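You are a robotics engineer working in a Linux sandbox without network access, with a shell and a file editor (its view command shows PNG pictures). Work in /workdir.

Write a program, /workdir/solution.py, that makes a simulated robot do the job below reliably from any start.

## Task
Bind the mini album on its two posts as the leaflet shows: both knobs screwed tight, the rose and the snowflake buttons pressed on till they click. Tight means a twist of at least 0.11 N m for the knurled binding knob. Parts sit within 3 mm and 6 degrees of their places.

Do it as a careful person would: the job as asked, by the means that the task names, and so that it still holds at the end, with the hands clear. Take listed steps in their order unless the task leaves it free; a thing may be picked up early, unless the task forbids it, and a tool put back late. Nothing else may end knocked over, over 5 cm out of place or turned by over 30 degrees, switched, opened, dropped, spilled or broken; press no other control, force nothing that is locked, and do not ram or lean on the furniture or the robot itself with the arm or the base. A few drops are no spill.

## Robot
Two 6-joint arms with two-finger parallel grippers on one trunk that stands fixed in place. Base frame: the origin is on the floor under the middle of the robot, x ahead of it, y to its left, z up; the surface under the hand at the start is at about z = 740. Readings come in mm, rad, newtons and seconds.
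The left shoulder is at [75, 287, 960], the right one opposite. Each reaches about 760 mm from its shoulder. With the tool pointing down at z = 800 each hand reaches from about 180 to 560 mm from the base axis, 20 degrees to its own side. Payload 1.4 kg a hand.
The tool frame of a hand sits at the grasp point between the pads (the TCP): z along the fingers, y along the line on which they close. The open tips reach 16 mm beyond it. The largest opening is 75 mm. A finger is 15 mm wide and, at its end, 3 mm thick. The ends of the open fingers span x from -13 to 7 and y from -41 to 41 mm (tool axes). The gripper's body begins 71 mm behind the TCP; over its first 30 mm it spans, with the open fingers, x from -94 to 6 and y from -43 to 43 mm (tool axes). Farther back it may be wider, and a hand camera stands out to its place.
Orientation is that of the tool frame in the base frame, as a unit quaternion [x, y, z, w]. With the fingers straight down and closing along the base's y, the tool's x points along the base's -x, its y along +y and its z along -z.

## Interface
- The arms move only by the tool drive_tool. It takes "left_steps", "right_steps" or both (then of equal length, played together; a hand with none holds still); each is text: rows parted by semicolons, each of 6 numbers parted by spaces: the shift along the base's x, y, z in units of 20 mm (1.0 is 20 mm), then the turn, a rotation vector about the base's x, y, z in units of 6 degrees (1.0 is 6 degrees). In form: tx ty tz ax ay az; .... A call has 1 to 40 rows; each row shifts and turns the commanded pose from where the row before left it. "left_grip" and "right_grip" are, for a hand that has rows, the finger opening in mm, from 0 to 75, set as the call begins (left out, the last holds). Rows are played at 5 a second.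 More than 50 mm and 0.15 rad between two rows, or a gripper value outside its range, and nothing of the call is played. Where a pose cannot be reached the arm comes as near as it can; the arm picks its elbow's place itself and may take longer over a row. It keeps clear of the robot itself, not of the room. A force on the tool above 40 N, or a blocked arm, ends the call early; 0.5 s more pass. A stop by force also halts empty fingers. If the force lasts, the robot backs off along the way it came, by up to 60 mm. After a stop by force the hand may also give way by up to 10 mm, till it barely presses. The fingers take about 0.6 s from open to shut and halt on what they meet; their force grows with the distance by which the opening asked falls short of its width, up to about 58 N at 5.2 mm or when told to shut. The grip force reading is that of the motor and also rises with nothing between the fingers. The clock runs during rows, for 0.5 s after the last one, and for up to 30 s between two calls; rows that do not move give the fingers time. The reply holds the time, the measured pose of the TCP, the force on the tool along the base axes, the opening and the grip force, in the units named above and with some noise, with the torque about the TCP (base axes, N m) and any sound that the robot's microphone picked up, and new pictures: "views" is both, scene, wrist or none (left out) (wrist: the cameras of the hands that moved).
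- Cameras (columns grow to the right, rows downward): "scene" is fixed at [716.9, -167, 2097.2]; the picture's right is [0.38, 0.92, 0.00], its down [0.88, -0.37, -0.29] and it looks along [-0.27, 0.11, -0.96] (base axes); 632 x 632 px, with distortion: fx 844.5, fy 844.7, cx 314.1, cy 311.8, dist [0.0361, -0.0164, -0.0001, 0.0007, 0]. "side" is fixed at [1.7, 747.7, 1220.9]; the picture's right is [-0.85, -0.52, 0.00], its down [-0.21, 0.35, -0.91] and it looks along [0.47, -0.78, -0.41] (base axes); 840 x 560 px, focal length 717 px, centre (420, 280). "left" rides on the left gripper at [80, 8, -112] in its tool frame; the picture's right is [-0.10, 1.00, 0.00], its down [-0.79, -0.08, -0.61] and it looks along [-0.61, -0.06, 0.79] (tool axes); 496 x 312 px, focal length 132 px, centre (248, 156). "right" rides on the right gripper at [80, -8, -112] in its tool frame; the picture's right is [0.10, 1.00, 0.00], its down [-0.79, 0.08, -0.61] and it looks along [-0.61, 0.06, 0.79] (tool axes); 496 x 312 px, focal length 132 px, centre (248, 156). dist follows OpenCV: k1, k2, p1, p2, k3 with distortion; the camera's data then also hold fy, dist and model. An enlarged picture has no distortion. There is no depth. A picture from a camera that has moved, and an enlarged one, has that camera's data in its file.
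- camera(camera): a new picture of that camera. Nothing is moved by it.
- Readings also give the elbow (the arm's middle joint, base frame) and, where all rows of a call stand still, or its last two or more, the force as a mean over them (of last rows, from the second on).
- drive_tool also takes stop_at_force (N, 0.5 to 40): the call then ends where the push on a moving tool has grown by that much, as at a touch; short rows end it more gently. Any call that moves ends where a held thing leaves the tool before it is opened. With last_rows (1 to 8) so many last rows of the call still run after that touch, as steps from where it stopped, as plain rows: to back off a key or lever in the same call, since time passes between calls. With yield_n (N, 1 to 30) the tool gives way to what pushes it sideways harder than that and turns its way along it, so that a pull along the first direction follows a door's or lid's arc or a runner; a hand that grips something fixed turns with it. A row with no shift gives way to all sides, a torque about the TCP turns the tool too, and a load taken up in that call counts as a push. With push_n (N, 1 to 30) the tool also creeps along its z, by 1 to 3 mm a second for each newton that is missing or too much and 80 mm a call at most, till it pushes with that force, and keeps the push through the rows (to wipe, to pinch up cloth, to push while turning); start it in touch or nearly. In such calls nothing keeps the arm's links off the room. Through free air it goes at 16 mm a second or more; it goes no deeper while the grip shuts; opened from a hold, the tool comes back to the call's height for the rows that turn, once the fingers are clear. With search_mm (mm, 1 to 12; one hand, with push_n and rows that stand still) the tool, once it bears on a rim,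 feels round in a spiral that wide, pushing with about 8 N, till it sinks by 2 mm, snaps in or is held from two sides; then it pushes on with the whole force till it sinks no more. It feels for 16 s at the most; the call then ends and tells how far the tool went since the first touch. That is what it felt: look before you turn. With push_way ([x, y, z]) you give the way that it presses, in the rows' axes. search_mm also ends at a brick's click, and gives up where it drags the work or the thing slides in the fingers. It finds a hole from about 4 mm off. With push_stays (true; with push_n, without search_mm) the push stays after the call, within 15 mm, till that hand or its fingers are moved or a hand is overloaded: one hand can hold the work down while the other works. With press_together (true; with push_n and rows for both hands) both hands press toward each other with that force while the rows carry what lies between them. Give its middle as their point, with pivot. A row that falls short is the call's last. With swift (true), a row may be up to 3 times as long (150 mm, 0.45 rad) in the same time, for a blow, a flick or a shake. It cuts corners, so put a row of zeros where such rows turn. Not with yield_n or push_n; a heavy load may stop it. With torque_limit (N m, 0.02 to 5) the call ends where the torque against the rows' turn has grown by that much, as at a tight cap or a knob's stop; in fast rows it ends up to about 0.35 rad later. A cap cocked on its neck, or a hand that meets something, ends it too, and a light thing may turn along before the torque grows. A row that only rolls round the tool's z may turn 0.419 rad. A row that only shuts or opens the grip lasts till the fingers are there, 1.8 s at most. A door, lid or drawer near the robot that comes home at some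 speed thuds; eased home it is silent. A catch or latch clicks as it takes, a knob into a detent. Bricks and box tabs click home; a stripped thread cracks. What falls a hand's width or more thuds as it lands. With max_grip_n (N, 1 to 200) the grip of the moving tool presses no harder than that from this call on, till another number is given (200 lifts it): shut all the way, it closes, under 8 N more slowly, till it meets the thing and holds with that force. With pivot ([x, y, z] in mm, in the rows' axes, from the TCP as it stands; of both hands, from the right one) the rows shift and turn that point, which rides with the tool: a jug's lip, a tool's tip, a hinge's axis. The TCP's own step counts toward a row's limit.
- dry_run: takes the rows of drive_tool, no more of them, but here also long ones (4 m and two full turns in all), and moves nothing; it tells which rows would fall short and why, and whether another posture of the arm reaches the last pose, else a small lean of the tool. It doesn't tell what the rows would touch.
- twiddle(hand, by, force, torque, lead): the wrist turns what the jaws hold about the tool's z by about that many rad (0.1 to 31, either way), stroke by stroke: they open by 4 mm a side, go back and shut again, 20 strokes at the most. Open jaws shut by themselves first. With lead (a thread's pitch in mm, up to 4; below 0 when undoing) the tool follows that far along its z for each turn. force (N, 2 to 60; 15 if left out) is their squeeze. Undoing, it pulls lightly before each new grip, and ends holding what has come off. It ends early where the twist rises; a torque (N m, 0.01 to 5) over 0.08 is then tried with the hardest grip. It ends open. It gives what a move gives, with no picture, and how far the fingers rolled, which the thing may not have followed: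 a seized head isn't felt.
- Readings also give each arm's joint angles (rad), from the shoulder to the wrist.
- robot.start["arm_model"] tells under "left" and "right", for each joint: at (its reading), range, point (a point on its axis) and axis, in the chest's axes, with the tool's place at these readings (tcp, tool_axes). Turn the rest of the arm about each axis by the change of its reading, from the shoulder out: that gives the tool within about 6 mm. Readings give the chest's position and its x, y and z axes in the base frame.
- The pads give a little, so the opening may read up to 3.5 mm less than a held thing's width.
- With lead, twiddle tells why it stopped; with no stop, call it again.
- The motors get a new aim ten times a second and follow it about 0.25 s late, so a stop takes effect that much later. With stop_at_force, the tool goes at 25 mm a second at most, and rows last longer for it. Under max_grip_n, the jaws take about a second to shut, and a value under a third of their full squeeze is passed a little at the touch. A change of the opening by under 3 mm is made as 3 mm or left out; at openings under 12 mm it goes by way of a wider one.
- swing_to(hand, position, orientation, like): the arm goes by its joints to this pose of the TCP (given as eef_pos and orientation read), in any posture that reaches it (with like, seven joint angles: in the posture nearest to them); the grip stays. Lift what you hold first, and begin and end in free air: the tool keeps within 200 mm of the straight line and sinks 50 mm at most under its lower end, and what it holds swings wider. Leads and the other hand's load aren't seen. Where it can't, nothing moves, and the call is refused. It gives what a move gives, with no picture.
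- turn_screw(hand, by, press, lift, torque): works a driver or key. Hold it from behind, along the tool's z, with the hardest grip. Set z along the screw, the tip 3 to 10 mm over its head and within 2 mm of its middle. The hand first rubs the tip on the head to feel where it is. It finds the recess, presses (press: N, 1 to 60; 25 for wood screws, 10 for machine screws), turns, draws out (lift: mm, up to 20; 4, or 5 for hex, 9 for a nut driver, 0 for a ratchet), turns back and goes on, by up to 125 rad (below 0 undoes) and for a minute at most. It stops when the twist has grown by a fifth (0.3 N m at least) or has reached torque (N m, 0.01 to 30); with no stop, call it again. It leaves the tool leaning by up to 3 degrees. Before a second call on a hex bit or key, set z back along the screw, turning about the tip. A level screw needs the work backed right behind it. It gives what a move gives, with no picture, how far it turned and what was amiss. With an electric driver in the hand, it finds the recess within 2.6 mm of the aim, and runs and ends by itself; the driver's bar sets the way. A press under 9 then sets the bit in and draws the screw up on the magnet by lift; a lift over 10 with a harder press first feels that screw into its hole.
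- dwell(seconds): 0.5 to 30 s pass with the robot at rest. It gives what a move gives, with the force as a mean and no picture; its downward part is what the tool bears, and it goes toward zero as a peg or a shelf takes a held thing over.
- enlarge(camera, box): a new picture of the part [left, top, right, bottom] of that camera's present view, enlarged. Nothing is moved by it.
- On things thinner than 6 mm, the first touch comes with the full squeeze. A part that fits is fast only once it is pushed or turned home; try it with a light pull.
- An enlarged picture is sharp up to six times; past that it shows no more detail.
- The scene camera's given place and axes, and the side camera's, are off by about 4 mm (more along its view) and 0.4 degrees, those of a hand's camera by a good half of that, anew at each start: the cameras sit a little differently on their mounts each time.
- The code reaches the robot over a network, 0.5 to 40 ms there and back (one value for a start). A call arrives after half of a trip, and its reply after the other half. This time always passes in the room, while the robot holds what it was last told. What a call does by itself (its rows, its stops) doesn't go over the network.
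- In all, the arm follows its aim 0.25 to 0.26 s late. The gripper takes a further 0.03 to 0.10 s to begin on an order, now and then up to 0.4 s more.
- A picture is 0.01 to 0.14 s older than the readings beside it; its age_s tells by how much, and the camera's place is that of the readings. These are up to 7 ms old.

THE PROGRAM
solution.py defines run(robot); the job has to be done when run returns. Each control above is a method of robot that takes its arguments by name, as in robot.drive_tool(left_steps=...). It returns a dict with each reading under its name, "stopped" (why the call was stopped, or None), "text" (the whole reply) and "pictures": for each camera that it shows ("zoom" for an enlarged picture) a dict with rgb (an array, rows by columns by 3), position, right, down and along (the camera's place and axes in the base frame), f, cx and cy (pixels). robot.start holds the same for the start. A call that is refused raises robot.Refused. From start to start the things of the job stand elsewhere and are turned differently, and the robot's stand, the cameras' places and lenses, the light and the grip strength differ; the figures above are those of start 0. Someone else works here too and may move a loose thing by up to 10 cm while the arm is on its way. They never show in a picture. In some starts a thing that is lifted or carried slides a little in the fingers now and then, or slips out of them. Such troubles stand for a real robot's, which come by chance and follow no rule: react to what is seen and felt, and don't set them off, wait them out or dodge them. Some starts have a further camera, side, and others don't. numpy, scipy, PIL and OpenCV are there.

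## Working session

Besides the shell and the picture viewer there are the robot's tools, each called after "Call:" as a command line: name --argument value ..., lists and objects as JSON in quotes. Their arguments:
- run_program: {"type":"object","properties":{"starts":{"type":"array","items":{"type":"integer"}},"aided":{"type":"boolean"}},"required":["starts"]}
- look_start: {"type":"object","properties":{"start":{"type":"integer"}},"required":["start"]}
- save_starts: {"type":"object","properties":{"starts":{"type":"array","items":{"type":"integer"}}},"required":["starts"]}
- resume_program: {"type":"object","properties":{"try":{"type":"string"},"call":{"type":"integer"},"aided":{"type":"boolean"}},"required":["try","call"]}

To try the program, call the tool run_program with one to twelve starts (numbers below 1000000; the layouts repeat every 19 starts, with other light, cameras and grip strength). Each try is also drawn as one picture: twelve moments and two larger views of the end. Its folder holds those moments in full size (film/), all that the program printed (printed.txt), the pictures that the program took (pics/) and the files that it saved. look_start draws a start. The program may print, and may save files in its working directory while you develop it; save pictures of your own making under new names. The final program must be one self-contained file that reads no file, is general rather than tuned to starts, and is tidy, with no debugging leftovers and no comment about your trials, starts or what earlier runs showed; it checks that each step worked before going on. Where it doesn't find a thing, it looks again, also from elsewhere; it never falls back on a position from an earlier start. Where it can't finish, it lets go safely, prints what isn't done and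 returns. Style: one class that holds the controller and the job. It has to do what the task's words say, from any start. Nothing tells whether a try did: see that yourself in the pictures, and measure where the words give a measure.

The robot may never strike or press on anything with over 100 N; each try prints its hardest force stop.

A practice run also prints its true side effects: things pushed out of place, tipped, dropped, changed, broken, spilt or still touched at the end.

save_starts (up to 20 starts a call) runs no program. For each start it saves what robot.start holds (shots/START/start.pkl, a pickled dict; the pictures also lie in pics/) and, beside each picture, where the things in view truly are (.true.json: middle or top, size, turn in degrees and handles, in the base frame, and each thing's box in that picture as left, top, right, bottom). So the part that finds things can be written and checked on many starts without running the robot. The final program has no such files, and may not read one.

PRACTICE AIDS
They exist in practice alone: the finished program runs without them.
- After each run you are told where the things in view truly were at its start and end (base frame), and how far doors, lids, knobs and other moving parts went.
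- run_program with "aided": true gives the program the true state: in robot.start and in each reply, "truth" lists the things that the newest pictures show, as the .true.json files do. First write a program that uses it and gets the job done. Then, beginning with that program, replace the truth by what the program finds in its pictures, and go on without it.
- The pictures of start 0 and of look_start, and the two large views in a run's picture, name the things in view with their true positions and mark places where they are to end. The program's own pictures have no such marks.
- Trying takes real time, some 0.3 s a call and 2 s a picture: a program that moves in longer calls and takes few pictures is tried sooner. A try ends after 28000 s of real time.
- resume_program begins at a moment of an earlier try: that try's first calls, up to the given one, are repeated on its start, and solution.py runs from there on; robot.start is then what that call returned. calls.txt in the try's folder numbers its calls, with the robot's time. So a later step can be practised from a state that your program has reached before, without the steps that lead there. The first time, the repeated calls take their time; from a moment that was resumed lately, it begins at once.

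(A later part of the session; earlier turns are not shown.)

```bash
cd /workdir; ls runs/027_start0 | head -100; wc runs/027_start0/log.txt; wc -l src/*.py
```

```text
calls.txt
d092_view.jpg
d093_knob.jpg
d094_knob.jpg
d095_knob.jpg
d096_carried.jpg
d097_jig.jpg
d098_jig.jpg
d099_carried.jpg
d100_cover.jpg
d101_knob.jpg
d102_knob.jpg
d103_knob.jpg
d104_knob.jpg
d105_carried.jpg
d106_jig.jpg
d107_carried.jpg
d108_cover.jpg
d109_rose.jpg
d110_rose.jpg
d111_rose.jpg
d112_carried.jpg
d113_jig.jpg
d114_carried.jpg
d115_cover.jpg
d116_carried.jpg
d117_cover.jpg
d118_carried.jpg
d119_cover.jpg
d120_carried.jpg
d121_cover.jpg
d122_carried.jpg
d123_cover.jpg
d124_button.jpg
d125_button.jpg
d126_button.jpg
d127_carried.jpg
d128_jig.jpg
d129_carried.jpg
d130_cover.jpg
d131_carried.jpg
d132_cover.jpg
d133_carried.jpg
d134_cover.jpg
d135_carried.jpg
d136_cover.jpg
d137_carried.jpg
d138_cover.jpg
d139_carried.jpg
d140_cover.jpg
d141_carried.jpg
d142_cover.jpg
d143_carried.jpg
d144_cover.jpg
d145_carried.jpg
d146_cover.jpg
d147_carried.jpg
d148_cover.jpg
d149_carried.jpg
d150_cover.jpg
d151_button.jpg
d152_button.jpg
d153_button.jpg
d154_button.jpg
d155_button.jpg
d156_button.jpg
d157_button.jpg
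d158_button.jpg
d159_carried.jpg
d160_jig.jpg
d161_carried.jpg
d162_cover.jpg
d163_carried.jpg
d164_cover.jpg
d165_carried.jpg
d166_cover.jpg
d167_carried.jpg
d168_cover.jpg
d169_carried.jpg
d170_cover.jpg
d171_carried.jpg
d172_cover.jpg
d173_carried.jpg
d174_cover.jpg
d175_carried.jpg
d176_cover.jpg
d177_carried.jpg
d178_cover.jpg
d179_carried.jpg
d180_cover.jpg
d181_carried.jpg
d182_cover.jpg
d183_carried.jpg
d184_cover.jpg
d185_carried.jpg
d186_cover.jpg
d187_button.jpg
d188_button.jpg
d189_button.jpg
d190_carried.jpg
  744 11874 75569 runs/027_start0/log.txt
   80 src/a_geom.py
  218 src/b_pic.py
   97 src/c_parts.py
   57 src/c_top.py
   79 src/c_ugrips.py
  277 src/d_arm.py
  324 src/e_sheets.py
  261 src/f_round.py
  108 src/g_scene.py
 1501 total
```

```bash
cd /workdir; cut -c1-220 runs/027_start0/log.txt | head -150
```

```text
SURVEY jig [486.5 -55.  752.    0.    0.    0. ] button[408 -69   0 740] button[624 -42   0 740] knob[ 333 -149    0  740] knob[ 349 -311    0  740] rose[ 414 -123    0  740]
===== knob t=627 wall=33 cpu=4 calls=8
   plan leans=[25.  0.] cost=0.49 relay=0
[93] knob right 0.99 20 [-3.53  1.71  0.19 -0.   -0.    0.  ]
[94] knob right 0.96 17 [-0.34 -0.4   0.65 -0.   -0.    0.  ]
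   touch miss=[-0.78 -0.61 -0.32 -0.1   0.22 -0.03]
[95] knob right 0.77 14 [ 0.76  0.6   0.03  0.   -0.   -0.  ]
   at miss=[1.81 0.76 0.03 0.   0.   0.  ]
   shut w=16.7
[96] carried right 0.62 6 [-0.12 -0.08  0.   -0.   -0.    0.  ]
[97] jig right 0.74 28 [ 0.24  0.2  -0.77 -0.01 -0.03 -0.24]
[98] jig right 0.76 30 [ 0.54  0.13 -0.69  0.06 -0.24 -0.19]
[99] carried right 0.32 3 [-0.12  0.48  0.    0.   -0.   -0.  ]
[100] cover right 0.87 64 [-0.   -0.03 -0.06 -0.01 -0.03  0.06]
   aim miss=[ 2.78  0.89 -0.    0.25 -0.73 -0.  ] above=7.54 off=[-0.41 -0.53  0.95 -4.94  0.4   1.09] moving=[0 0 0 1 1 0]
   aim miss=[-0.92 -0.27 -0.   -0.02  0.08  0.16] above=8.68 off=[ 0.17 -0.7   2.17 -0.85 -0.55 -0.81] moving=[0 0 0 1 0 0]
   dip miss=[ 0.19  0.23 -0.    0.08 -0.1   0.1 ] at=[-0.77 -0.41] z=-2.89
   stroke turns=0.14 angle=-99.92 w=17.2 stop=0 at=[-0.8   0.31  0.54]
   stroke turns=0.42 angle=-100.21 w=17.3 stop=0 at=[-0.09  0.29  0.35]
   stroke turns=0.69 angle=-99.73 w=17.3 stop=0 at=[-0.4   0.34  0.41]
   stroke turns=0.97 angle=-100.28 w=17.2 stop=0 at=[-0.36  0.57 -1.13]
   stroke turns=1.25 angle=-99.68 w=16.8 stop=0 at=[-0.45 -0.37 -2.11]
   stroke turns=1.53 angle=-100.24 w=17.2 stop=0 at=[-0.37  0.16 -1.27]
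   stroke turns=1.81 angle=-99.52 w=17.4 stop=0 at=[-0.22  0.3  -1.15]
   stroke turns=2.08 angle=-99.8 w=17.3 stop=0 at=[-0.09  0.19 -1.44]
   stroke turns=2.36 angle=-100.08 w=17.0 stop=0 at=[-0.09  0.45 -1.43]
   stroke turns=2.64 angle=-100.16 w=17.0 stop=0 at=[-0.72  0.44 -2.34]
   stroke turns=2.91 angle=-100.11 w=17.3 stop=0 at=[-1.17  0.43 -2.15]
   stroke turns=3.19 angle=-99.88 w=17.2 stop=0 at=[-0.57  0.77 -2.55]
   stroke turns=3.47 angle=-99.7 w=17.2 stop=0 at=[-0.53  0.52 -2.3 ]
   stroke turns=3.75 angle=-100.0 w=17.2 stop=0 at=[-1.03  0.63 -2.29]
   stroke turns=4.03 angle=-100.07 w=16.9 stop=0 at=[-0.08  0.08 -2.3 ]
   stroke turns=4.3 angle=-100.1 w=17.2 stop=0 at=[-1.11  0.87 -1.76]
   stroke turns=4.58 angle=-99.78 w=17.4 stop=0 at=[-1.05  0.79 -2.69]
   stroke turns=4.86 angle=-99.89 w=17.2 stop=0 at=[-0.36  0.32 -2.83]
   stroke turns=5.14 angle=-99.77 w=16.9 stop=0 at=[ 0.13  0.32 -2.4 ]
   stroke turns=5.41 angle=-99.81 w=16.6 stop=0 at=[-0.1   0.59 -1.97]
   stroke turns=5.69 angle=-99.77 w=16.7 stop=0 at=[ 0.1   0.15 -2.11]
   stroke turns=5.97 angle=-61.79 w=16.8 stop=1 at=[-0.21 -0.68 -2.49]
   stroke turns=6.14 angle=-3.02 w=16.3 stop=1 at=[-0.43 -2.42  0.07]
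===== knob t=869 wall=1283 cpu=21 calls=81
   plan leans=[20.  0.] cost=0.0 relay=0
[101] knob right 0.99 19 [-3.75 -2.82  0.36 -0.   -0.    0.  ]
[102] knob right 1.00 16 [-0.11  0.12  1.32 -0.   -0.    0.  ]
   touch miss=[-3.79 -0.63  0.59 -0.1   1.28  0.01]
[103] knob right 0.67 12 [ 0.19 -0.01  0.04  0.   -0.    0.  ]
   at miss=[4.31 0.8  0.22 0.   0.   0.  ]
   touch miss=[ 0.28  0.66  0.61 -0.02 -0.04  0.2 ]
[104] knob right 0.64 12 [-0.12 -0.08  0.02  0.   -0.    0.  ]
   at miss=[-0.39 -0.76 -0.    0.    0.    0.  ]
   shut w=17.2
[105] carried right 0.63 7 [-0.1   0.05  0.   -0.   -0.    0.  ]
[106] jig right 0.76 56 [ 0.56 -0.09 -0.04 -0.15 -0.16 -0.03]
[107] carried right 0.50 5 [-0.14  0.1   0.   -0.   -0.   -0.  ]
[108] cover right 0.91 65 [ 0.56 -0.16  0.   -0.07 -0.11  0.43]
   aim miss=[ 1.07  0.72 -0.    0.25 -0.61 -0.28] above=6.91 off=[-3.79  0.27 -8.89 13.23 -0.73 -5.77] moving=[0 0 0 1 0 0]
   aim miss=[ 0.88  0.91 -0.    0.38 -0.77 -0.53] above=8.91 off=[-1.    1.24 -8.95  8.65 -5.27 -3.84] moving=[0 0 0 1 1 0]
   aim miss=[ 1.28 -0.39 -0.    0.05 -1.02 -0.73] above=9.48 off=[ -2.14   0.55 -10.7    1.94  -3.68  -6.8 ] moving=[0 0 0 1 1 0]
   dip miss=[-0.05  0.27 -0.    0.09 -0.83 -0.77] at=[-0.99 -0.87] z=-3.14
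   stroke turns=0.17 angle=-119.6 w=17.2 stop=0 at=[-0.43 -0.15  0.54]
   stroke turns=0.5 angle=-119.72 w=16.8 stop=0 at=[ 0.01 -0.41  1.69]
   stroke turns=0.83 angle=-120.21 w=17.2 stop=0 at=[-0.01 -0.5   2.23]
   stroke turns=1.17 angle=-119.7 w=16.9 stop=0 at=[ 0.86 -0.94  2.43]
   stroke turns=1.5 angle=-119.8 w=16.8 stop=0 at=[ 0.67 -1.11  3.08]
   stroke turns=1.83 angle=-119.89 w=17.2 stop=0 at=[ 1.24 -0.66  3.16]
   stroke turns=2.17 angle=-119.53 w=16.8 stop=0 at=[ 0.1  -0.46  2.35]
   stroke turns=2.5 angle=-119.77 w=16.9 stop=0 at=[-0.26 -0.53  2.77]
   stroke turns=2.83 angle=-119.65 w=17.2 stop=0 at=[ 0.03 -0.56  3.03]
   stroke turns=3.16 angle=-119.91 w=16.7 stop=0 at=[-0.34 -0.63  3.03]
   stroke turns=3.5 angle=-119.79 w=16.9 stop=0 at=[ 0.27 -0.86  3.51]
   stroke turns=3.83 angle=-120.11 w=17.2 stop=0 at=[-0.42 -0.41  1.95]
   stroke turns=4.16 angle=-120.14 w=16.7 stop=0 at=[-0.12 -0.85  2.34]
   stroke turns=4.5 angle=-119.7 w=16.9 stop=0 at=[ 0.24 -0.55  1.59]
   stroke turns=4.83 angle=-119.9 w=17.2 stop=0 at=[-0.53 -0.24  1.41]
   stroke turns=5.16 angle=-119.71 w=16.7 stop=0 at=[-0.15 -0.44  1.78]
   stroke turns=5.49 angle=-119.62 w=16.6 stop=0 at=[-0.35  0.31  2.22]
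   stroke turns=5.83 angle=-113.37 w=16.7 stop=1 at=[-0.47 -0.87  1.12]
   stroke turns=6.14 angle=-4.39 w=16.4 stop=1 at=[ 0.6  -0.4  -2.32]
===== rose t=1082 wall=1881 cpu=27 calls=146
   plan leans=[ 20. -15.] cost=0.07 relay=0
[109] rose right 0.40 7 [-3.04  1.82  0.09 -0.    0.   -0.  ]
[110] rose right 0.51 6 [-4.12 -0.28 -0.43 -0.   -0.    0.  ]
   touch miss=[ 0.05  0.43 -0.04 -0.07 -0.13  0.19]
[111] rose right 0.64 9 [-0.97  0.12 -0.04 -0.   -0.    0.  ]
   at miss=[-1.14 -0.27 -0.01  0.    0.    0.  ]
   shut w=23.2
[112] carried right 0.85 12 [-0.57 -0.02 -0.02 -0.   -0.01 -0.  ]
[113] jig right 0.89 59 [ 0.04  0.26 -0.02 -0.21  0.46 -0.08]
[114] carried right 0.93 18 [-0.11  0.02 -0.02 -0.   -0.01  0.  ]
[115] cover right 0.95 46 [ 0.34 -0.12 -0.18 -0.06 -0.03  0.35]
   aim miss=[ 2.25 -0.85 -0.    0.3  -0.7  -0.47] above=6.91 off=[-0.23 -0.23 -1.48 -1.91  1.88 -2.27] moving=[0 0 0 1 1 0]
   aim miss=[-0.98  0.1  -0.    0.67  0.05 -0.35] above=7.8 off=[-0.68 -0.36 -7.03 -1.67  1.32 -1.14] moving=[0 0 0 1 1 0]
   aim miss=[-2.09 -0.45 -0.    0.57  0.08 -0.4 ] above=9.86 off=[-0.61  1.15 -6.27 -1.82 -3.3  -2.26] moving=[0 0 0 1 1 0]
   dip miss=[-0.44 -0.46 -0.    0.45 -0.37 -0.62] at=[1.34 0.67] z=0.74
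[116] carried right 0.91 19 [ 0.02 -0.   -0.02 -0.   -0.01 -0.  ]
[117] cover right 0.95 46 [ 0.22 -0.16 -0.35 -0.04 -0.02  0.31]
   aim miss=[-1.    0.85 -0.    0.34 -0.39 -0.05] above=2.66 off=[-0.07 -4.46 -2.03 -4.41 -3.33 -2.58] moving=[0 1 0 1 1 0]
   aim miss=[-0.37 -0.75 -0.   -0.15 -0.55 -0.36] above=7.31 off=[ 0.39  0.63 -3.31  0.35 -1.01 -2.14] moving=[0 0 0 1 1 0]
   dip miss=[-0.04 -0.36 -0.    0.02 -0.61 -0.45] at=[0.86 0.55] z=0.94
[118] carried right 0.88 19 [ 0.01  0.   -0.01 -0.   -0.01  0.  ]
[119] cover right 0.99 48 [ 0.39 -0.18 -0.06 -0.03 -0.03  0.37]
   aim miss=[ 0.48  1.11 -0.    0.06 -0.71 -0.16] above=1.16 off=[-2.47  4.86 -9.86 -0.5  -3.32 -0.17] moving=[0 1 0 1 1 0]
   aim miss=[-1.88 -1.6  -0.   -0.51 -0.49 -0.31] above=6.13 off=[-1.35  0.37 -6.76 -6.96 -3.16 -1.11] moving=[0 0 0 1 1 0]
   aim miss=[-1.07 -1.13 -0.   -0.43 -0.65 -0.36] above=6.23 off=[-0.09  0.08 -1.89  2.73 -0.1  -0.08] moving=[0 0 0 1 1 0]
   aim miss=[ 1.54  0.89 -0.   -0.04 -1.09 -0.3 ] above=4.67 off=[ 0.13  1.27 -4.41  3.92 -1.75 -0.15] moving=[0 0 0 1 0 0]
   dip miss=[ 0.1   0.58 -0.   -0.02 -0.81 -0.27] at=[ 0.48 -0.44] z=0.35
[120] carried right 0.93 19 [ 0.03  0.   -0.02 -0.   -0.01 -0.  ]
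[121] cover right 0.96 48 [ 0.31  0.01 -0.18 -0.07 -0.03  0.41]
   aim miss=[-0.55 -1.01 -0.    0.08 -0.46 -0.04] above=1.51 off=[-2.02  0.14 -3.93 -7.92 -2.33 -0.15] moving=[0 1 0 1 1 0]
   aim miss=[-1.24 -1.06 -0.    0.04 -0.28 -0.02] above=5.3 off=[-0.64  1.82 -6.59  1.13 -1.85 -0.2 ] moving=[0 0 0 1 0 0]
   dip miss=[-0.18 -0.36 -0.    0.15 -0.61 -0.02] at=[1.36 1.01] z=0.72
[122] carried right 0.91 19 [ 0.02 -0.   -0.01 -0.   -0.01 -0.  ]
[123] cover right 0.98 49 [ 0.55 -0.24 -0.38 -0.07 -0.05  0.46]
   aim miss=[ 0.43  1.09 -0.    0.36 -0.45 -0.02] above=2.49 off=[-1.51  3.74 -5.48 -3.41  2.14 -1.27] moving=[0 1 0 1 1 0]
   aim miss=[-2.07 -0.57 -0.    0.05 -0.06 -0.11] above=5.23 off=[-0.19 -0.08 -3.37  5.07  0.36  0.35] moving=[0 0 0 1 1 0]
   dip miss=[ 0.52  0.45 -0.    0.25 -0.7  -0.12] at=[-0.85 -0.54] z=-2.86
EVENT t=1146 snap None
   press f=7 F=[-2.5 -1.6  6.1] snaps=1 at=[-1.29 -1.   -4.02]
   press f=12 F=[ 1.4  0.4 12.6] snaps=1 at=[-2.03 -1.6  -4.65]
===== button t=1153 wall=2064 cpu=31 calls=197
   plan leans=[20.  0.] cost=0.1 relay=0
[124] button right 0.86 28 [-7.99  4.2   0.32 -0.   -0.    0.  ]
[125] button right 0.85 26 [ 0.53 -0.09  0.38 -0.   -0.    0.  ]
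   touch miss=[-0.1   0.1  -0.09 -0.06 -0.07  0.  ]
[126] button right 0.73 20 [ 0.19  0.32  0.03 -0.   -0.   -0.  ]
   at miss=[ 0.21  0.2  -0.    0.    0.    0.  ]
   shut w=14.9
[127] carried right 0.92 26 [-0.75 -0.03 -0.01 -0.01 -0.    0.  ]
[128] jig right 0.98 62 [ 0.58 -1.07 -0.62 -0.62  1.34 -0.46]
[129] carried right 0.92 25 [-0.13 -0.    0.   -0.    0.02 -0.  ]
[130] cover right 0.99 45 [-0.34  0.9  -0.16  0.    0.02  0.29]
   aim miss=[ 0.54  2.39 -0.    0.44 -0.57 -0.11] above=7.14 off=[-0.05 -0.29 -0.19 -1.93 -1.43 -1.  ] moving=[0 0 0 1 1 0]
   dip miss=[-0.32 -0.43 -0.   -0.29 -0.47 -0.38] at=[1.12 1.49] z=0.87
[131] carried right 0.98 20 [-0.01  0.01  0.01 -0.    0.02 -0.  ]
[132] cover right 0.98 40 [ 0.02  0.96 -0.09  0.01 -0.02  0.27]
   aim miss=[ 1.26  0.88 -0.    0.25 -0.56 -0.01] above=1.38 off=[-0.16  2.2  -7.54  3.12  0.04 -0.35] moving=[0 1 0 1 0 0]
   aim miss=[-0.83 -0.36 -0.    0.07 -0.27 -0.02] above=6.28 off=[-2.27 -0.69  0.21 -5.23 -0.78  0.25] moving=[0 0 0 1 0 0]
   aim miss=[-1.05 -0.61 -0.   -0.01 -0.23 -0.01] above=6.63 off=[-2.2  -0.71 -1.51 -3.79 -1.17 -1.11] moving=[0 0 0 1 0 0]
   aim miss=[-1.06 -0.67 -0.   -0.02 -0.27 -0.07] above=7.37 off=[-0.74  0.84 -2.64 -0.82  1.18 -0.39] moving=[0 0 0 1 0 0]
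   dip miss=[-0.79  0.17 -0.    0.13 -0.4  -0.03] at=[1.53 0.14] z=0.52
[133] carried right 0.96 19 [-0.02 -0.04  0.02 -0.    0.01 -0.  ]
[134] cover right 0.98 38 [-0.3   1.02 -0.27  0.02  0.01  0.29]
   aim miss=[ 0.27  2.43 -0.    0.26 -0.46 -0.01] above=1.53 off=[-1.87 -6.63  2.05 -8.99  0.21 -0.36] moving=[0 1 0 1 1 0]
   aim miss=[-1.48 -0.84 -0.   -0.6  -0.12 -0.23] above=8.48 off=[-0.45  0.37  0.52 -4.33 -3.36  0.61] moving=[0 0 0 1 0 0]
   aim miss=[-1.02 -0.14 -0.   -0.5  -0.23 -0.15] above=8.01 off=[-2.39 -0.49 -0.19  2.61 -3.38 -0.72] moving=[0 0 0 1 1 0]
   aim miss=[ 0.78 -0.11 -0.   -0.57 -0.67 -0.29] above=8.02 off=[-0.28  0.88 -1.9   6.51  1.51  0.03] moving=[0 0 0 1 1 0]
   aim miss=[ 0.92  0.71 -0.   -0.28 -0.69 -0.22] above=7.9 off=[ 0.38 -0.8   0.91  1.66 -1.95 -0.12] moving=[0 0 0 1 0 0]
   dip miss=[ 0.35  0.57 -0.   -0.23 -0.48 -0.21] at=[1.15 0.01] z=0.82
[135] carried right 0.96 21 [-0.02  0.03  0.01 -0.    0.02 -0.  ]
[136] cover right 0.99 38 [-0.37  0.77 -0.41  0.02  0.02  0.36]
```

```bash
cd /workdir; cat src/f_round.py
```

```text
    # ------------------------------------------------------------ knobs, buttons and rose

    def surroundings(self, skip):
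        """Boxes around the jig, the album, the racks and the round parts."""
        boxes = [(self.jig, block(-50, 50, -80, 80, -12, 3)), (self.jig, block(-29, 31, -57, 57, 0, self.stack))]
        boxes += [(self.jig, block(x - 3, x + 3, y - 3, y + 3, 0, z)) for x, y, z in POSTS]
        for place in self.racks:
            x, y = (23, 42) if place.kind == 'spacer' else (43, 38)
            boxes.append((place.pose, block(-x, x, -y, y, -12, 0)))
        return boxes + [(part.pose, part.solids[0]) for part in self.loose + self.fitted if part is not skip]

    def crowding(self, arm, tool, width, boxes):
        """A cost for coming near these boxes with the hand or its camera, and for what blocks the camera's view."""
        pieces = [(1 - share) * piece[:4] + share * piece[4:] for piece in FINGER for share in (0, .5, 1)]
        finger = np.vstack(pieces) + (0, width / 2, 0)
        camera, aim = (tool @ arm.mount)[:3, 3], put(tool, (0, 0, 10))
        points = np.vstack([put(tool, np.vstack([finger, finger * (1, -1, 1)])), camera, np.linspace(camera, aim, 20)])
        gaps = np.min([distance(points, *box) for box in boxes], 0)
        hand, lens, sight = gaps[:-21].min(), gaps[-21] - 20, gaps[-20:]
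        leaflet = distance(points[:-20], self.jig @ frame((140, 0, -12)) @ turn(y=.3), block(0, 90, -210, 210, 0, 300))
        return (max(0, 7 - hand) ** 2 / 2 + max(0, 15 - lens) ** 2 / 6 + 3 * (sight < 1).sum()
                + np.clip(15 - leaflet, 0, 30).mean() + max(0, abs(camera[1]) - max(390, abs(aim[1]))) / 5)

    def facing(self, arm, place, psi):
        """The place, turned so that its x leads away from the shoulder but for the angle psi."""
        x, y, _ = place[:3, 3] - arm.points[0]
        return lying(*place[:3, 3], np.arctan2(y, x) + psi)

    def best_facing(self, arm, part, place, alpha, bend, opening):
        """The cost and the angle of the best side from which to take or put a round part."""
        boxes, best = self.surroundings(part), (np.inf, 0)
        for psi in np.radians(sorted(range(-90, 91, 15), key=abs)):
            if psi ** 2 < best[0]:
                tool = self.facing(arm, place, psi) @ round_grip(arm.side, alpha)
                cost = psi ** 2 + self.crowding(arm, tool, 2 * ROUND[part.kind][0] + opening, boxes)
                elbow = self.elbow(arm, tool, raised(tool, 30)) if cost < best[0] else 0
                if elbow > .45:
                    best = min(best, (cost + 50 * max(0, bend - elbow) ** 2, psi))
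        return best

    def plan_carry(self, part, start, end, bend):
        """The arm, its lean and its angles for carrying a round part upright between two places."""
        best = SimpleNamespace(cost=np.inf)
        for alpha, arm in product(np.radians([20, 25, 15, 30, 35, 40, 45, 50]), (self.right, self.left)):
            cost = ((alpha - .35) / .17) ** 2
            if cost < best.cost:
                taking = self.best_facing(arm, part, start, alpha, .8, 16)
                if cost + taking[0] < best.cost:
                    putting = self.best_facing(arm, part, end, alpha, bend, 8)
                    plan = SimpleNamespace(cost=cost + taking[0] + putting[0], arm=arm, alpha=alpha, psi=taking[1],
                                           end=self.facing(arm, end, putting[1]))
                    best = min(best, plan, key=lambda plan: plan.cost)
        return best

    def free_spot(self, part):
        """The roomiest place on the table in front of the jig."""
        spots = np.array([put(self.jig, (x, y, -12)) for x in range(-150, -89, 15) for y in range(-150, 91, 15)])
        room = np.min([distance(spots, *box) for box in self.surroundings(part)], 0)
        return frame(spots[np.argmax(np.minimum(room, 45) - np.abs(spots[:, 1]) / 20)])

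    def look_at_round(self, arm, part, span, doubt):
        """Finds a round part within `span` of where it is thought to stand, at a height known to `doubt`."""
        radius, height, sign, _ = PATCHES[part.kind]
        T = inv(self.camera(arm)) @ part.pose
        pic = self.zoom(arm, put(T, block(-span - 14, span + 14, -span - 14, span + 14, 0, 14)), 2)
        hidden = shade(pic, self.finger_solids(arm))
        uv = rectify(pic, T @ frame((0, 0, height)), span, .5)
        score = sample(patchiness(sign * warmth(pic['rgb']), radius * pic['f'] / T[2, 3]) * (hidden == 0), uv)
        start = T @ frame((*np.array(np.unravel_index(score.argmax(), score.shape)) / 2 - span, 0))
        fit = best_fit(pic, round_model(part.kind), start, [(x, 0, 0) for x in (-4, -2, 0, 2, 4)], hidden=hidden,
                       prior=np.diag([1e-3, 1e-3, doubt ** -2] + [1e7] * 3))
        self.trace(part.kind, arm, pic, fit, T, hidden)
        seen = fit.share > .6 or part.kind == 'rose' and fit.share > .2 and score.max() > .4
        if seen:
            part.pose = lying(*(self.camera(arm) @ fit.T)[:2, 3], part.pose[2, 3], heading(part.pose))
        return seen

    def look_at_carried(self, arm):
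        """Finds where the held round part sits between the fingers, at the height at which it was gripped."""
        T = inv(arm.mount) @ arm.held
        pic = self.zoom(arm, put(T, arm.part.solids[0]), 4)
        hidden = shade(pic, self.finger_solids(arm))
        fit = best_fit(pic, round_model(arm.part.kind), T, [(x, 0, 0) for x in (0, -1.5, 1.5, -3, 3)], hidden=hidden,
                       mean=T, prior=np.diag([1e-3, .1, 30, 1e5, 1e5, 1e7]), reaches=(5, 3, 2, 2))
        self.trace('carried', arm, pic, fit, T, hidden)
        if fit.share > .5:
            arm.held = arm.mount @ fit.T
        return fit.share > .5

    def look_at_cover(self, arm):
        """Where the front cover is seen, as it has some play on the posts."""
        to_camera = inv(self.camera(arm))
        T = to_camera @ self.jig @ COVER
        pic = self.zoom(arm, put(T, block(-25, 25, -55, 55, 0, 10)), 4)
        hidden = shade(pic, self.obstacles(arm) + [put(to_camera @ part.pose, part.solids[0]) for part in self.fitted])
        fit = best_fit(pic, top_model(), T, [(0, 0, 0), (1.5, 0, 0), (-1.5, 0, 0), (0, 1.5, 0), (0, -1.5, 0)],
                       hidden=hidden, prior=np.diag([.01, .01, 3, 1e5, 1e5, 100]), reaches=(5, 3, 2, 2))
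        self.trace('cover', arm, pic, fit, T, hidden)
        return self.camera(arm) @ (fit.T if fit.share > .6 else T)

    def touch_table(self, arm, target):
        """Lowers the fingertips onto the table, and takes its height as a measure of the arm."""
        for depth in (5, 10, 15):
            self.glide(arm, raised(target, -depth), speed=50, free=False)
            above = (self.tool(arm) - target)[2, 3]
            self.trace('touch', arm, dict(miss=gap(target, self.tool(arm))))
            if above > 3 - depth:
                return above
        return above

    def take_round(self, plan, part):
        """Picks a round part up with the fingertips level with its foot."""
        arm, grip, width = plan.arm, round_grip(plan.arm.side, plan.alpha), 2 * ROUND[part.kind][0]
        part.pose = self.facing(arm, part.pose, plan.psi)
        self.travel(arm, raised(part.pose, 45) @ grip, grip=width + 16)
        if not self.twice(self.look_at_round, arm, part, 22, 1.5):
            raise Lost
        self.settle(arm, raised(part.pose, 20) @ grip, 3)
        if not self.twice(self.look_at_round, arm, part, 8, 1.5):
            raise Lost
        for _ in range(3):
            self.settle(arm, raised(part.pose, 7) @ grip, 2)
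            above = self.touch_table(arm, part.pose @ grip)
            touched = new_part(part.kind, raised(part.pose, above))
            if above > 6 or not self.twice(self.look_at_round, arm, touched, 8, .3):
                break
            part.pose = raised(touched.pose, -above)
            held = inv(self.tool(arm)) @ touched.pose
            miss = (grip @ held)[:3, 3]
            self.trace('at', arm, dict(miss=np.r_[miss, 0, 0, 0]))
            if abs(miss[0]) < 2.2 and abs(miss[1]) < 4:
                self.hold_still(arm, 3, grip=0, max_grip_n=30)
                self.trace('shut', arm, dict(w=self.read(arm, 'width')))
                if not self.holds(arm, width, 2.5):
                    break
                arm.part, arm.held = part, frame((0, -held[1, 3], 0)) @ held
                self.glide(arm, raised(self.tool(arm), 25), speed=100)
                self.check_hold(arm, width)
                self.look_at_carried(arm)
                return True
        self.let_go(arm, 35)
        return False

    def put_on(self, plan, seat):
        """Sets the held part onto its post or stud, and gives the pose of that tip; None if it won't go on."""
        arm, width = plan.arm, 2 * ROUND[plan.arm.part.kind][0]
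        tip = lying(*put(self.jig @ COVER, seat), heading(plan.end))
        self.travel(arm, raised(tip, 16) @ inv(arm.held))
        self.check_hold(arm, width)
        if not self.twice(self.look_at_jig, arm):
            self.look_at_jig(arm, lost=True)
        for shift in TRIALS[:13]:
            self.glide(arm, raised(tip, 7) @ inv(arm.held), speed=60)
            self.check_hold(arm, width)
            self.look_at_carried(arm)
            tip = lying(*put(self.look_at_cover(arm), seat), heading(plan.end))
            goal = frame((*shift, 0)) @ tip
            miss = self.aim(arm, arm.held, goal)
            z = self.dip(arm, arm.held, goal, 7)
            self.trace('dip', arm, dict(miss=miss, at=(self.tool(arm) @ arm.held - goal)[:2, 3], z=z))
            if z < -2 and self.holds(arm, width):
                return tip
        self.glide(arm, raised(tip, 16) @ inv(arm.held), speed=60)
        return None

    def sweep(self, arm, axis, hand, end, step, press=0.0, **options):
        """Turns the hand about an upright axis to the angle `end`, pressing down on the way."""
        start = heading(inv(axis) @ self.tool(arm) @ inv(hand))
        count = int(abs(end - start) / step) + 3
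        poses = [raised(axis, -press * (t < 1)) @ turn(z=start + (end - start) * t * (.6 + .4 * t * (3 - 2 * t))) @ hand
                 for t in np.arange(1, count + 1) / count]
        stopped = self.follow(arm, poses, wait=True, free=not press, **options)
        return stopped, heading(inv(axis) @ self.tool(arm) @ inv(hand)) - start

    def stroke_ends(self, arm, axis, hand):
        """How far the hand can turn about the axis, clockwise and back."""
        ends = []
        for sign in (-1, 1):
            angles = sign * np.radians([60, 50, 40, 30, 20])
            ends.append(next((a for a in angles if self.elbow(arm, axis @ turn(z=a) @ hand) > .85), angles[-1]))
        return ends

    def screw_tight(self, plan, tip):
        """Turns the knob down stroke by stroke, until the torque has stopped two strokes in a row."""
        arm, hand, axis = plan.arm, round_grip(plan.arm.side, plan.alpha), raised(tip, -4.5)
        end, start = self.stroke_ends(arm, axis, hand)
        turns, stops, misses = -self.sweep(arm, axis, hand, end, .125, 4)[1] / (2 * np.pi), 0, 0
        self.unload(arm)
        arm.part = arm.held = None
        while turns < 12 and stops < 2 and misses < 2:
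            self.sweep(arm, axis, hand, start, .25, grip=32, swift=True)
            force = dict(max_grip_n=200, torque_limit=TIGHT) if turns > 5.2 else dict(max_grip_n=20)
            stopped, angle = self.sweep(arm, axis, hand, end, .125, 3, grip=0, **force)
            held = self.holds(arm, 2 * ROUND['knob'][0], 3)
            self.trace('stroke', arm, dict(turns=turns, angle=np.degrees(angle), w=self.read(arm, 'width'), stop=bool(stopped),
                                           at=(self.tool(arm) @ inv(hand) - axis)[:3, 3]))
            stops = stops + 1 if held and 'torque' in str(stopped) else 0
            misses = 0 if held else misses + 1
            turns -= angle / (2 * np.pi) * held
        self.let_go(arm, 40)
        if misses:
            raise Lost
        if stops < 2:
            raise Stuck('a knob does not get tight')
        return True

    def press_home(self, plan, tip, snaps):
        """Presses the held part straight down, harder and harder, until a snap beyond so many is heard."""
        arm = plan.arm
        for _ in range(3):
            arm.way = np.zeros(6)
            slack, (T, J, _) = arm.q + self.lead(arm, arm.q, arm.way), self.true_tool(arm, arm.q, arm.play)
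            give = (J[:3] - skew(T[:3, :3] @ arm.held[:3, 3]) @ J[3:])[2] / STIFFNESS
            for force in (7, 12, 17, 22):
                stopped = self.send(arm, [slack - give * (force - less) for less in (3, 1.5, 0, 0, 0)])
                self.trace('press', arm, dict(f=force, F=self.read(arm, 'force'), snaps=self.snaps - snaps,
                                              at=(self.tool(arm) @ arm.held - tip)[:3, 3]))
                if stopped or self.snaps > snaps and force > 7:
                    break
            self.send(arm, [slack - give * force / 2, slack, slack])
            if self.snaps > snaps:
                self.let_go(arm, 40)
                return True
            if (self.tool(arm) @ arm.held - tip)[2, 3] > -2 or not self.holds(arm, 2 * ROUND[arm.part.kind][0]):
                break
            pose = self.tool(arm) @ arm.held
            self.hold_still(arm, 2, grip=self.read(arm, 'width') + 8)
            self.glide(arm, raised(self.tool(arm), 3), speed=40, free=False)
            self.hold_still(arm, 3, grip=0, max_grip_n=45)
            arm.held = inv(self.tool(arm)) @ pose
        self.glide(arm, raised(self.tool(arm), 20), speed=60)
        return False

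    def fit_round(self, kind, seat):
        """One attempt at fitting a knob, the rose or a button to its seat."""
        end = self.jig @ COVER @ frame(seat) @ frame((0, 0, 4))
        plan, part = min(((self.plan_carry(part, part.pose, end, 1.15), part) for part in self.located(kind)),
                         key=lambda choice: choice[0].cost)
        spot = None
        if plan.cost > 15:
            spot = self.free_spot(part)
            relay = self.plan_carry(part, part.pose, spot, .8)
            plan, spot = (relay, spot) if relay.cost + 8 < plan.cost else (plan, None)
        if plan.cost == np.inf:
            raise Stuck(f'the {kind} is out of reach')
        arm = plan.arm
        self.trace('plan', arm, dict(leans=np.degrees([plan.alpha, plan.psi]), cost=plan.cost, relay=spot is not None))
        self.make_way(arm)
        if not self.take_round(plan, part):
            return False
        snaps = self.snaps
        tip = self.put_on(plan, seat) if spot is None else None
        if tip is None or not (self.screw_tight(plan, tip) if kind == 'knob' else self.press_home(plan, tip, snaps)):
            self.check_hold(arm, 2 * ROUND[kind][0])
            self.set_down(arm, part if spot is None else new_part(kind, plan.end))
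            return False
        part.pose = self.jig @ COVER @ frame((*seat[:2], 2.4))
        self.loose = [other for other in self.loose if other is not part]
        self.fitted.append(part)
        return True
```

```bash
cd /workdir; cat src/d_arm.py
```

```text
class AlbumBinder:
    """Controller and job. The world frame is the base frame as the scene camera sees it."""

    def __init__(self, robot):
        self.robot = robot
        self.reading, self.scene = robot.start, robot.start['pictures']['scene']
        self.left, self.right = self.new_arm('left', 1), self.new_arm('right', -1)
        self.jig, self.stack, self.snaps = None, 2.5, 0
        self.todo = SHEETS + [kind for kind, _ in SEATS]
        self.loose, self.fitted, self.racks = [], [], []

    def trace(self, *what):
        pass

    # ------------------------------------------------------------ kinematics

    def new_arm(self, name, side):
        start = self.robot.start
        model, chest = start['arm_model'][name], frame(start['chest position'])
        axes = np.array(model['axis'])[JOINTS]
        tool_axes = Rotation.from_matrix(np.array(model['tool_axes']).T).as_matrix()
        arm = SimpleNamespace(
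            name=name, side=side, zero=np.array(model['at'])[JOINTS], range=np.array(model['range'])[JOINTS],
            points=put(chest, np.array(model['point'])[JOINTS]), axes=axes / np.linalg.norm(axes, axis=1)[:, None],
            home=chest @ frame(model['tcp'], tool_axes), play=np.zeros(6), way=np.zeros(6), grip=75.0,
            held=None, part=None,
            hidden=np.r_[np.zeros(18), -PLAY, np.zeros(12)], doubt=np.diag(DOUBT ** 2), looked_from=None,
            lag=np.c_[np.zeros(6), FRICTION, np.zeros(6)], lag_doubt=np.array([np.diag([.008, .002, .008]) ** 2] * 6))
        arm.q, arm.command = arm.zero.copy(), arm.home.copy()
        arm.picture = start['pictures'][name]
        arm.mount = inv(arm.home) @ camera_pose(arm.picture)
        return arm

    @staticmethod
    def linkage(arm, q):
        """Tool pose that the motors read at q, its Jacobian, and the lever of the hand's weight on each joint."""
        R, t, axes, points = np.eye(3), np.zeros(3), np.zeros((6, 3)), np.zeros((6, 3))
        for i in range(6):
            axes[i], points[i] = R @ arm.axes[i], R @ arm.points[i] + t
            R = R @ rot(arm.axes[i] * (q[i] - arm.zero[i]))
            t = points[i] - R @ arm.points[i]
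        T = frame(t, R) @ arm.home
        lever = np.cross(axes, put(T, (-44, 0, -140)) - points)[:, 2] / 400
        return T, np.vstack([np.cross(axes, T[:3, 3] - points).T, axes.T]), lever

    def true_tool(self, arm, q, play):
        """Where the tool truly is at motor angles q, with the Jacobians by q and by the hidden errors."""
        stand, zero, sag, slack, seat, rest = arm.hidden.reshape(6, 6)
        lever = self.linkage(arm, q)[2]
        T, J, _ = self.linkage(arm, q + zero + sag * lever + slack * play)
        swing = T[:3, 3] - arm.points[0]
        T = moved(T @ twist(seat + rest), np.r_[stand[:3] + np.cross(stand[3:], swing), stand[3:]])
        by_stand, by_seat = np.eye(6), np.kron(np.eye(2), T[:3, :3])
        by_stand[:3, 3:] = -skew(swing)
        return T, J, np.hstack([by_stand, J, J * lever, J * play, by_seat, by_seat])

    def tool(self, arm):
        return self.true_tool(arm, arm.q, arm.play)[0]

    def solve(self, arm, target, q, play=None):
        """Motor angles near q for a true pose, or for a read pose if no play is given; and the miss in mm."""
        weight = np.array([1, 1, 1, 200, 200, 200.])
        for _ in range(40):
            T, J = (self.linkage(arm, q) if play is None else self.true_tool(arm, q, play))[:2]
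            error, J = gap(T, target) * weight, J * weight[:, None]
            if size(error) < .02:
                break
            step = np.linalg.solve(J.T @ J + (4 + 3 * size(error)) * np.eye(6), J.T @ error)
            q = np.clip(q + step / max(1, np.abs(step).max() / .4), arm.range[:, 0] + .03, arm.range[:, 1] - .03)
        return q, size(error)

    def elbow(self, arm, *poses):
        """The least bend of the elbow over these poses; zero if one is out of reach."""
        q = np.array([np.arctan2(300 - arm.side * poses[0][1, 3], poses[0][0, 3] - 60), .8, 1.3, .9, 1.4, -1.])
        bends = []
        for T in poses:
            q, miss = self.solve(arm, T, q, np.zeros(6))
            if miss > .5:
                return 0
            bends.append(q[2])
        return min(bends)

    def note(self, reply):
        """Takes in a reply: the motor angles that best suit both the joint and the pose readings."""
        self.reading = reply
        self.snaps += any(sound in str(reply.get('heard')) for sound in ('snap', 'click'))
        weight = np.array([5, 5, 5, 1000, 1000, 1000.])
        for arm in (self.left, self.right):
            q = self.read(arm, 'joint angles')[JOINTS]
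            T, J, _ = self.linkage(arm, q)
            pose = frame(self.read(arm, 'eef_pos'), Rotation.from_quat(self.read(arm, 'orientation')).as_matrix())
            J = J * weight[:, None]
            q += np.linalg.solve(J.T @ J + 1e6 * np.eye(6), J.T @ (weight * gap(T, pose)))
            arm.play = np.clip(arm.play + np.where(np.abs(q - arm.q) > .001, q - arm.q, 0) / .0027, -1, 1)
            arm.q = q
        return reply

    def read(self, arm, what):
        return np.array(self.reading[f'{arm.name}_{what}'])

    # ------------------------------------------------------------ motion

    def send(self, arm, commands, grip=None, **options):
        """Plays commanded motor angles, five a second; None stands still."""
        rows, last = [], arm.command
        for q in commands:
            T = last if q is None else self.linkage(arm, q)[0]
            step = gap(last, T)
            count = int(max(size(step[:3]) / 48, size(step[3:]) / .145) / (3 if options.get('swift') else 1)) + 1
            rows += [np.r_[step[:3] / 20, np.degrees(step[3:]) / 6] / count] * count
            last = T
        if grip is not None:
            arm.grip = options[arm.name + '_grip'] = float(np.clip(grip, 0, 75))
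        for first in range(0, len(rows), 40):
            options[arm.name + '_steps'] = ';'.join(' '.join(f'{v:.6f}' for v in row) for row in rows[first:first + 40])
            reply = self.note(self.robot.drive_tool(**options))
            if reply['stopped']:
                arm.command = self.linkage(arm, arm.q)[0]
                return reply['stopped']
        arm.command = last
        return None

    def lead(self, arm, q, way):
        """How far the command must lie ahead of q, against friction and weight, when the joints move that way."""
        return (arm.lag * np.c_[np.ones(6), way, self.linkage(arm, q)[2]]).sum(1)

    def learn_lag(self, arm, command, way):
        _, J, lever = self.linkage(arm, arm.q)
        features, scatter = np.c_[np.ones(6), way, lever], np.linalg.norm(np.linalg.pinv(J)[:, :3], axis=1)
        for j in np.flatnonzero(np.abs(way) == 1):
            f, P = features[j], arm.lag_doubt[j] + np.diag([.0007 ** 2, 0, 0])
            gain = P @ f / (f @ P @ f + .003 ** 2 + scatter[j] ** 2)
            arm.lag[j] += gain * np.clip(command[j] - arm.q[j] - arm.lag[j] @ f, -.012, .012)
            arm.lag_doubt[j] = P - np.outer(gain, f @ P)

    def follow(self, arm, poses, grip=None, free=True, wait=False, **options):
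        """Leads the tool through true poses, one each fifth of a second; with `wait`, once the fingers have moved."""
        q, way, went = arm.q, arm.way, np.zeros(6)
        commands = [None] * wait
        for T in poses:
            ahead = self.solve(arm, T, q, way)[0]
            way = np.clip(way + (ahead - q) / .004, -1, 1)
            went = np.where(went * (ahead - q) < 0, 0, went) + ahead - q
            q = ahead
            commands.append(q + self.lead(arm, q, way))
        stopped = self.send(arm, commands + commands[-1:], grip, **options)
        arm.way = way
        if free and not stopped:
            self.learn_lag(arm, commands[-1], np.where(np.abs(went) > .025, way, 0))
        return stopped

    def glide(self, arm, *targets, speed=200, **options):
        """Straight moves through the targets, eased at both ends."""
        corners = [self.tool(arm), *targets]
        legs = [gap(a, b) for a, b in zip(corners, corners[1:])]
        ends = np.cumsum([0] + [max(size(leg[:3]), 250 * size(leg[3:]), 1e-3) for leg in legs])
        count = int(ends[-1] / speed * 5 * 1.4) + 4
        poses = []
        for t in np.arange(1, count + 1) / count:
            s = ends[-1] * t * t * (3 - 2 * t)
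            i = min(np.searchsorted(ends, s, 'right'), len(legs)) - 1
            poses.append(moved(corners[i], legs[i] * (s - ends[i]) / (ends[i + 1] - ends[i])))
        return self.follow(arm, poses, **options)

    def hold_still(self, arm, rows=1, **options):
        return self.send(arm, [None] * rows, **options)

    def unload(self, arm):
        """Commands the arm to where it is, so that it presses on nothing."""
        arm.way = np.zeros(6)
        self.send(arm, [arm.q + self.lead(arm, arm.q, arm.way)] * 2)

    def swing_onto(self, arm, point, goal, joints):
        """Motor angles that take `point` (a pose in the tool's frame) to the goal when only these joints move.

        The shoulder alone answers for the height, two more joints for the place, a fourth for the heading.
        """
        q, play = arm.q.copy(), arm.play.copy()
        play[1], rows = 1, {1: [2], 3: [0, 1, 2], 4: [0, 1, 2, 5]}[len(joints)]
        for _ in range(3):
            T, J, _ = self.true_tool(arm, q, play)
            J[:3] -= skew(T[:3, :3] @ point[:3, 3]) @ J[3:]
            miss = gap(T @ point, goal)
            q[joints] += np.linalg.solve(J[rows][:, joints], miss[rows])
        return q, miss, J

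    def aim(self, arm, point, goal, spread=0, height=6, tolerance=.55):
        """Sets the wrist so that lowering the shoulder alone takes `point` onto the goal.

        The joints stick and slip by a millimetre or so; those that are off are backed off and eased in again.
        """
        posture = self.solve(arm, raised(goal, height) @ inv(point), arm.q, arm.play)[0]
        trim, count = np.zeros(6), np.zeros(6)
        for attempt in range(9):
            miss = self.swing_onto(arm, point, goal, [1])[1]
            above = (self.tool(arm) @ point)[2, 3] - goal[2, 3]
            if max(size(miss[:2]), spread * abs(miss[5])) < tolerance + .07 * attempt and 1.5 < above < height + 5:
                break
            q, _, J = self.swing_onto(arm, point, goal, [1, 3, 4, 5] if spread else [1, 3, 4])
            q[1] += height / J[2, 1]
            effect = np.abs(q - arm.q) * (np.linalg.norm(J[:2] - np.outer(J[:2, 1], J[2]) / J[2, 1], axis=0)
                                          + spread * np.abs(J[5]))
            moving = effect > min(.6 * tolerance, .99 * effect.max())
            moving[1] = not 3 < above < height + 4
            way = np.where(J[2] > 0, -1, 1) * moving
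            q = np.where(moving, q - (way - arm.play) * arm.hidden[18:24], np.clip(arm.q, posture - .008, posture + .008))
            command, back = q + self.lead(arm, q, way) + trim * moving, way * (2 * arm.lag[:, 1] + .014)
            self.send(arm, [command - back * share for share in (1, 1, .6, .3, .12, .04, 0, 0)])
            arm.play[moving], arm.way = way[moving], way * 1.0
            count += moving
            trim += np.clip(q - arm.q, -.008, .008) * moving / (count + 1.5)
            self.trace('aim', arm, dict(miss=miss, above=above, off=(arm.q - q) * 1e3, moving=moving))
        return self.swing_onto(arm, point, goal, [1])[1]

    def dip(self, arm, point, goal, depth):
        """Lowers the shoulder alone, towards `depth` under the goal; gives the height reached over the goal."""
        start, end = arm.q, self.swing_onto(arm, point, raised(goal, -depth), [1])[0]
        arm.way = np.eye(6)[1]
        steps = [start + (end - start) * share for share in (.3, .65, 1, 1)]
        self.send(arm, [q + self.lead(arm, q, arm.way) for q in steps])
        return (self.tool(arm) @ point)[2, 3] - goal[2, 3]

    # ------------------------------------------------------------ looking with a hand camera

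    def zoom(self, arm, points, margin=8):
        """Enlarged picture of the hand camera around points given in its frame."""
        uv = pixels(arm.picture, np.asarray(points))
        full = np.array(arm.picture['rgb'].shape[1::-1])
        half = full / 2 * np.clip(((np.ptp(uv, axis=0) + 2 * margin) / full).max(), 1 / 6, 1)
        middle = np.clip((uv.min(0) + uv.max(0)) / 2, half, full - half)
        box = [int(round(v)) for v in (*(middle - half), *(middle + half))]
        return self.robot.enlarge(camera=arm.name, box=box)['pictures']['zoom']

    def twice(self, look, *what):
        """A picture taken while a joint still slips misleads, so a look that fails is repeated at rest."""
        if look(*what):
            return True
        self.note(self.robot.dwell(seconds=.5))
        return look(*what)

    def camera(self, arm):
        return self.tool(arm) @ arm.mount

    def finger_solids(self, arm):
        width = float(self.read(arm, 'width'))
        return [put(inv(arm.mount), (piece + (0, width / 2, 0)) * (1, side, 1)) for piece in FINGER for side in (1, -1)]

    def age_calibration(self, arm):
        """The local rest of the calibration holds only near the place where it was seen."""
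        here = self.linkage(arm, arm.q)[0]
        way = gap(here, here if arm.looked_from is None else arm.looked_from)
        keep = np.r_[np.ones(30), [np.exp(-(3 + size(way[:3]) + 200 * size(way[3:])) / 80)] * 6]
        arm.hidden *= keep
        arm.doubt = arm.doubt * np.outer(keep, keep) + np.diag((1 - keep ** 2) * DOUBT ** 2)
        arm.looked_from = here

    def sight_jacobian(self, arm, seen):
        """World pose of a thing seen at `seen`, and how the hidden errors move it in its own axes."""
        T, _, H = self.true_tool(arm, arm.q, arm.play)
        world = T @ arm.mount @ seen
        carry = np.eye(6)
        carry[:3, 3:] = -skew(world[:3, 3] - T[:3, 3])
        return world, np.kron(np.eye(2), world[:3, :3].T) @ carry @ H

    def calibrate(self, arm, fit, known, free=()):
        """Corrects the hidden errors by a thing seen whose pose is known, but for the `free` components."""
        noise = np.linalg.inv(fit.info + 1e-6 * np.eye(6)) + np.diag([.1] * 3 + [.0008] * 3) ** 2
        used = [i for i in range(6) if i not in free]
        before = arm.hidden.copy()
        for _ in range(3):
            world, H = self.sight_jacobian(arm, fit.T)
            target = lying(*world[:2, 3], known[2, 3], heading(world)) if free else known
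            H = H[used]
            gain = arm.doubt @ H.T @ np.linalg.inv(H @ arm.doubt @ H.T + noise[np.ix_(used, used)])
            arm.hidden = before + gain @ (untwist(inv(world) @ target)[used] + H @ (arm.hidden - before))
        arm.doubt = arm.doubt - gain @ H @ arm.doubt
```

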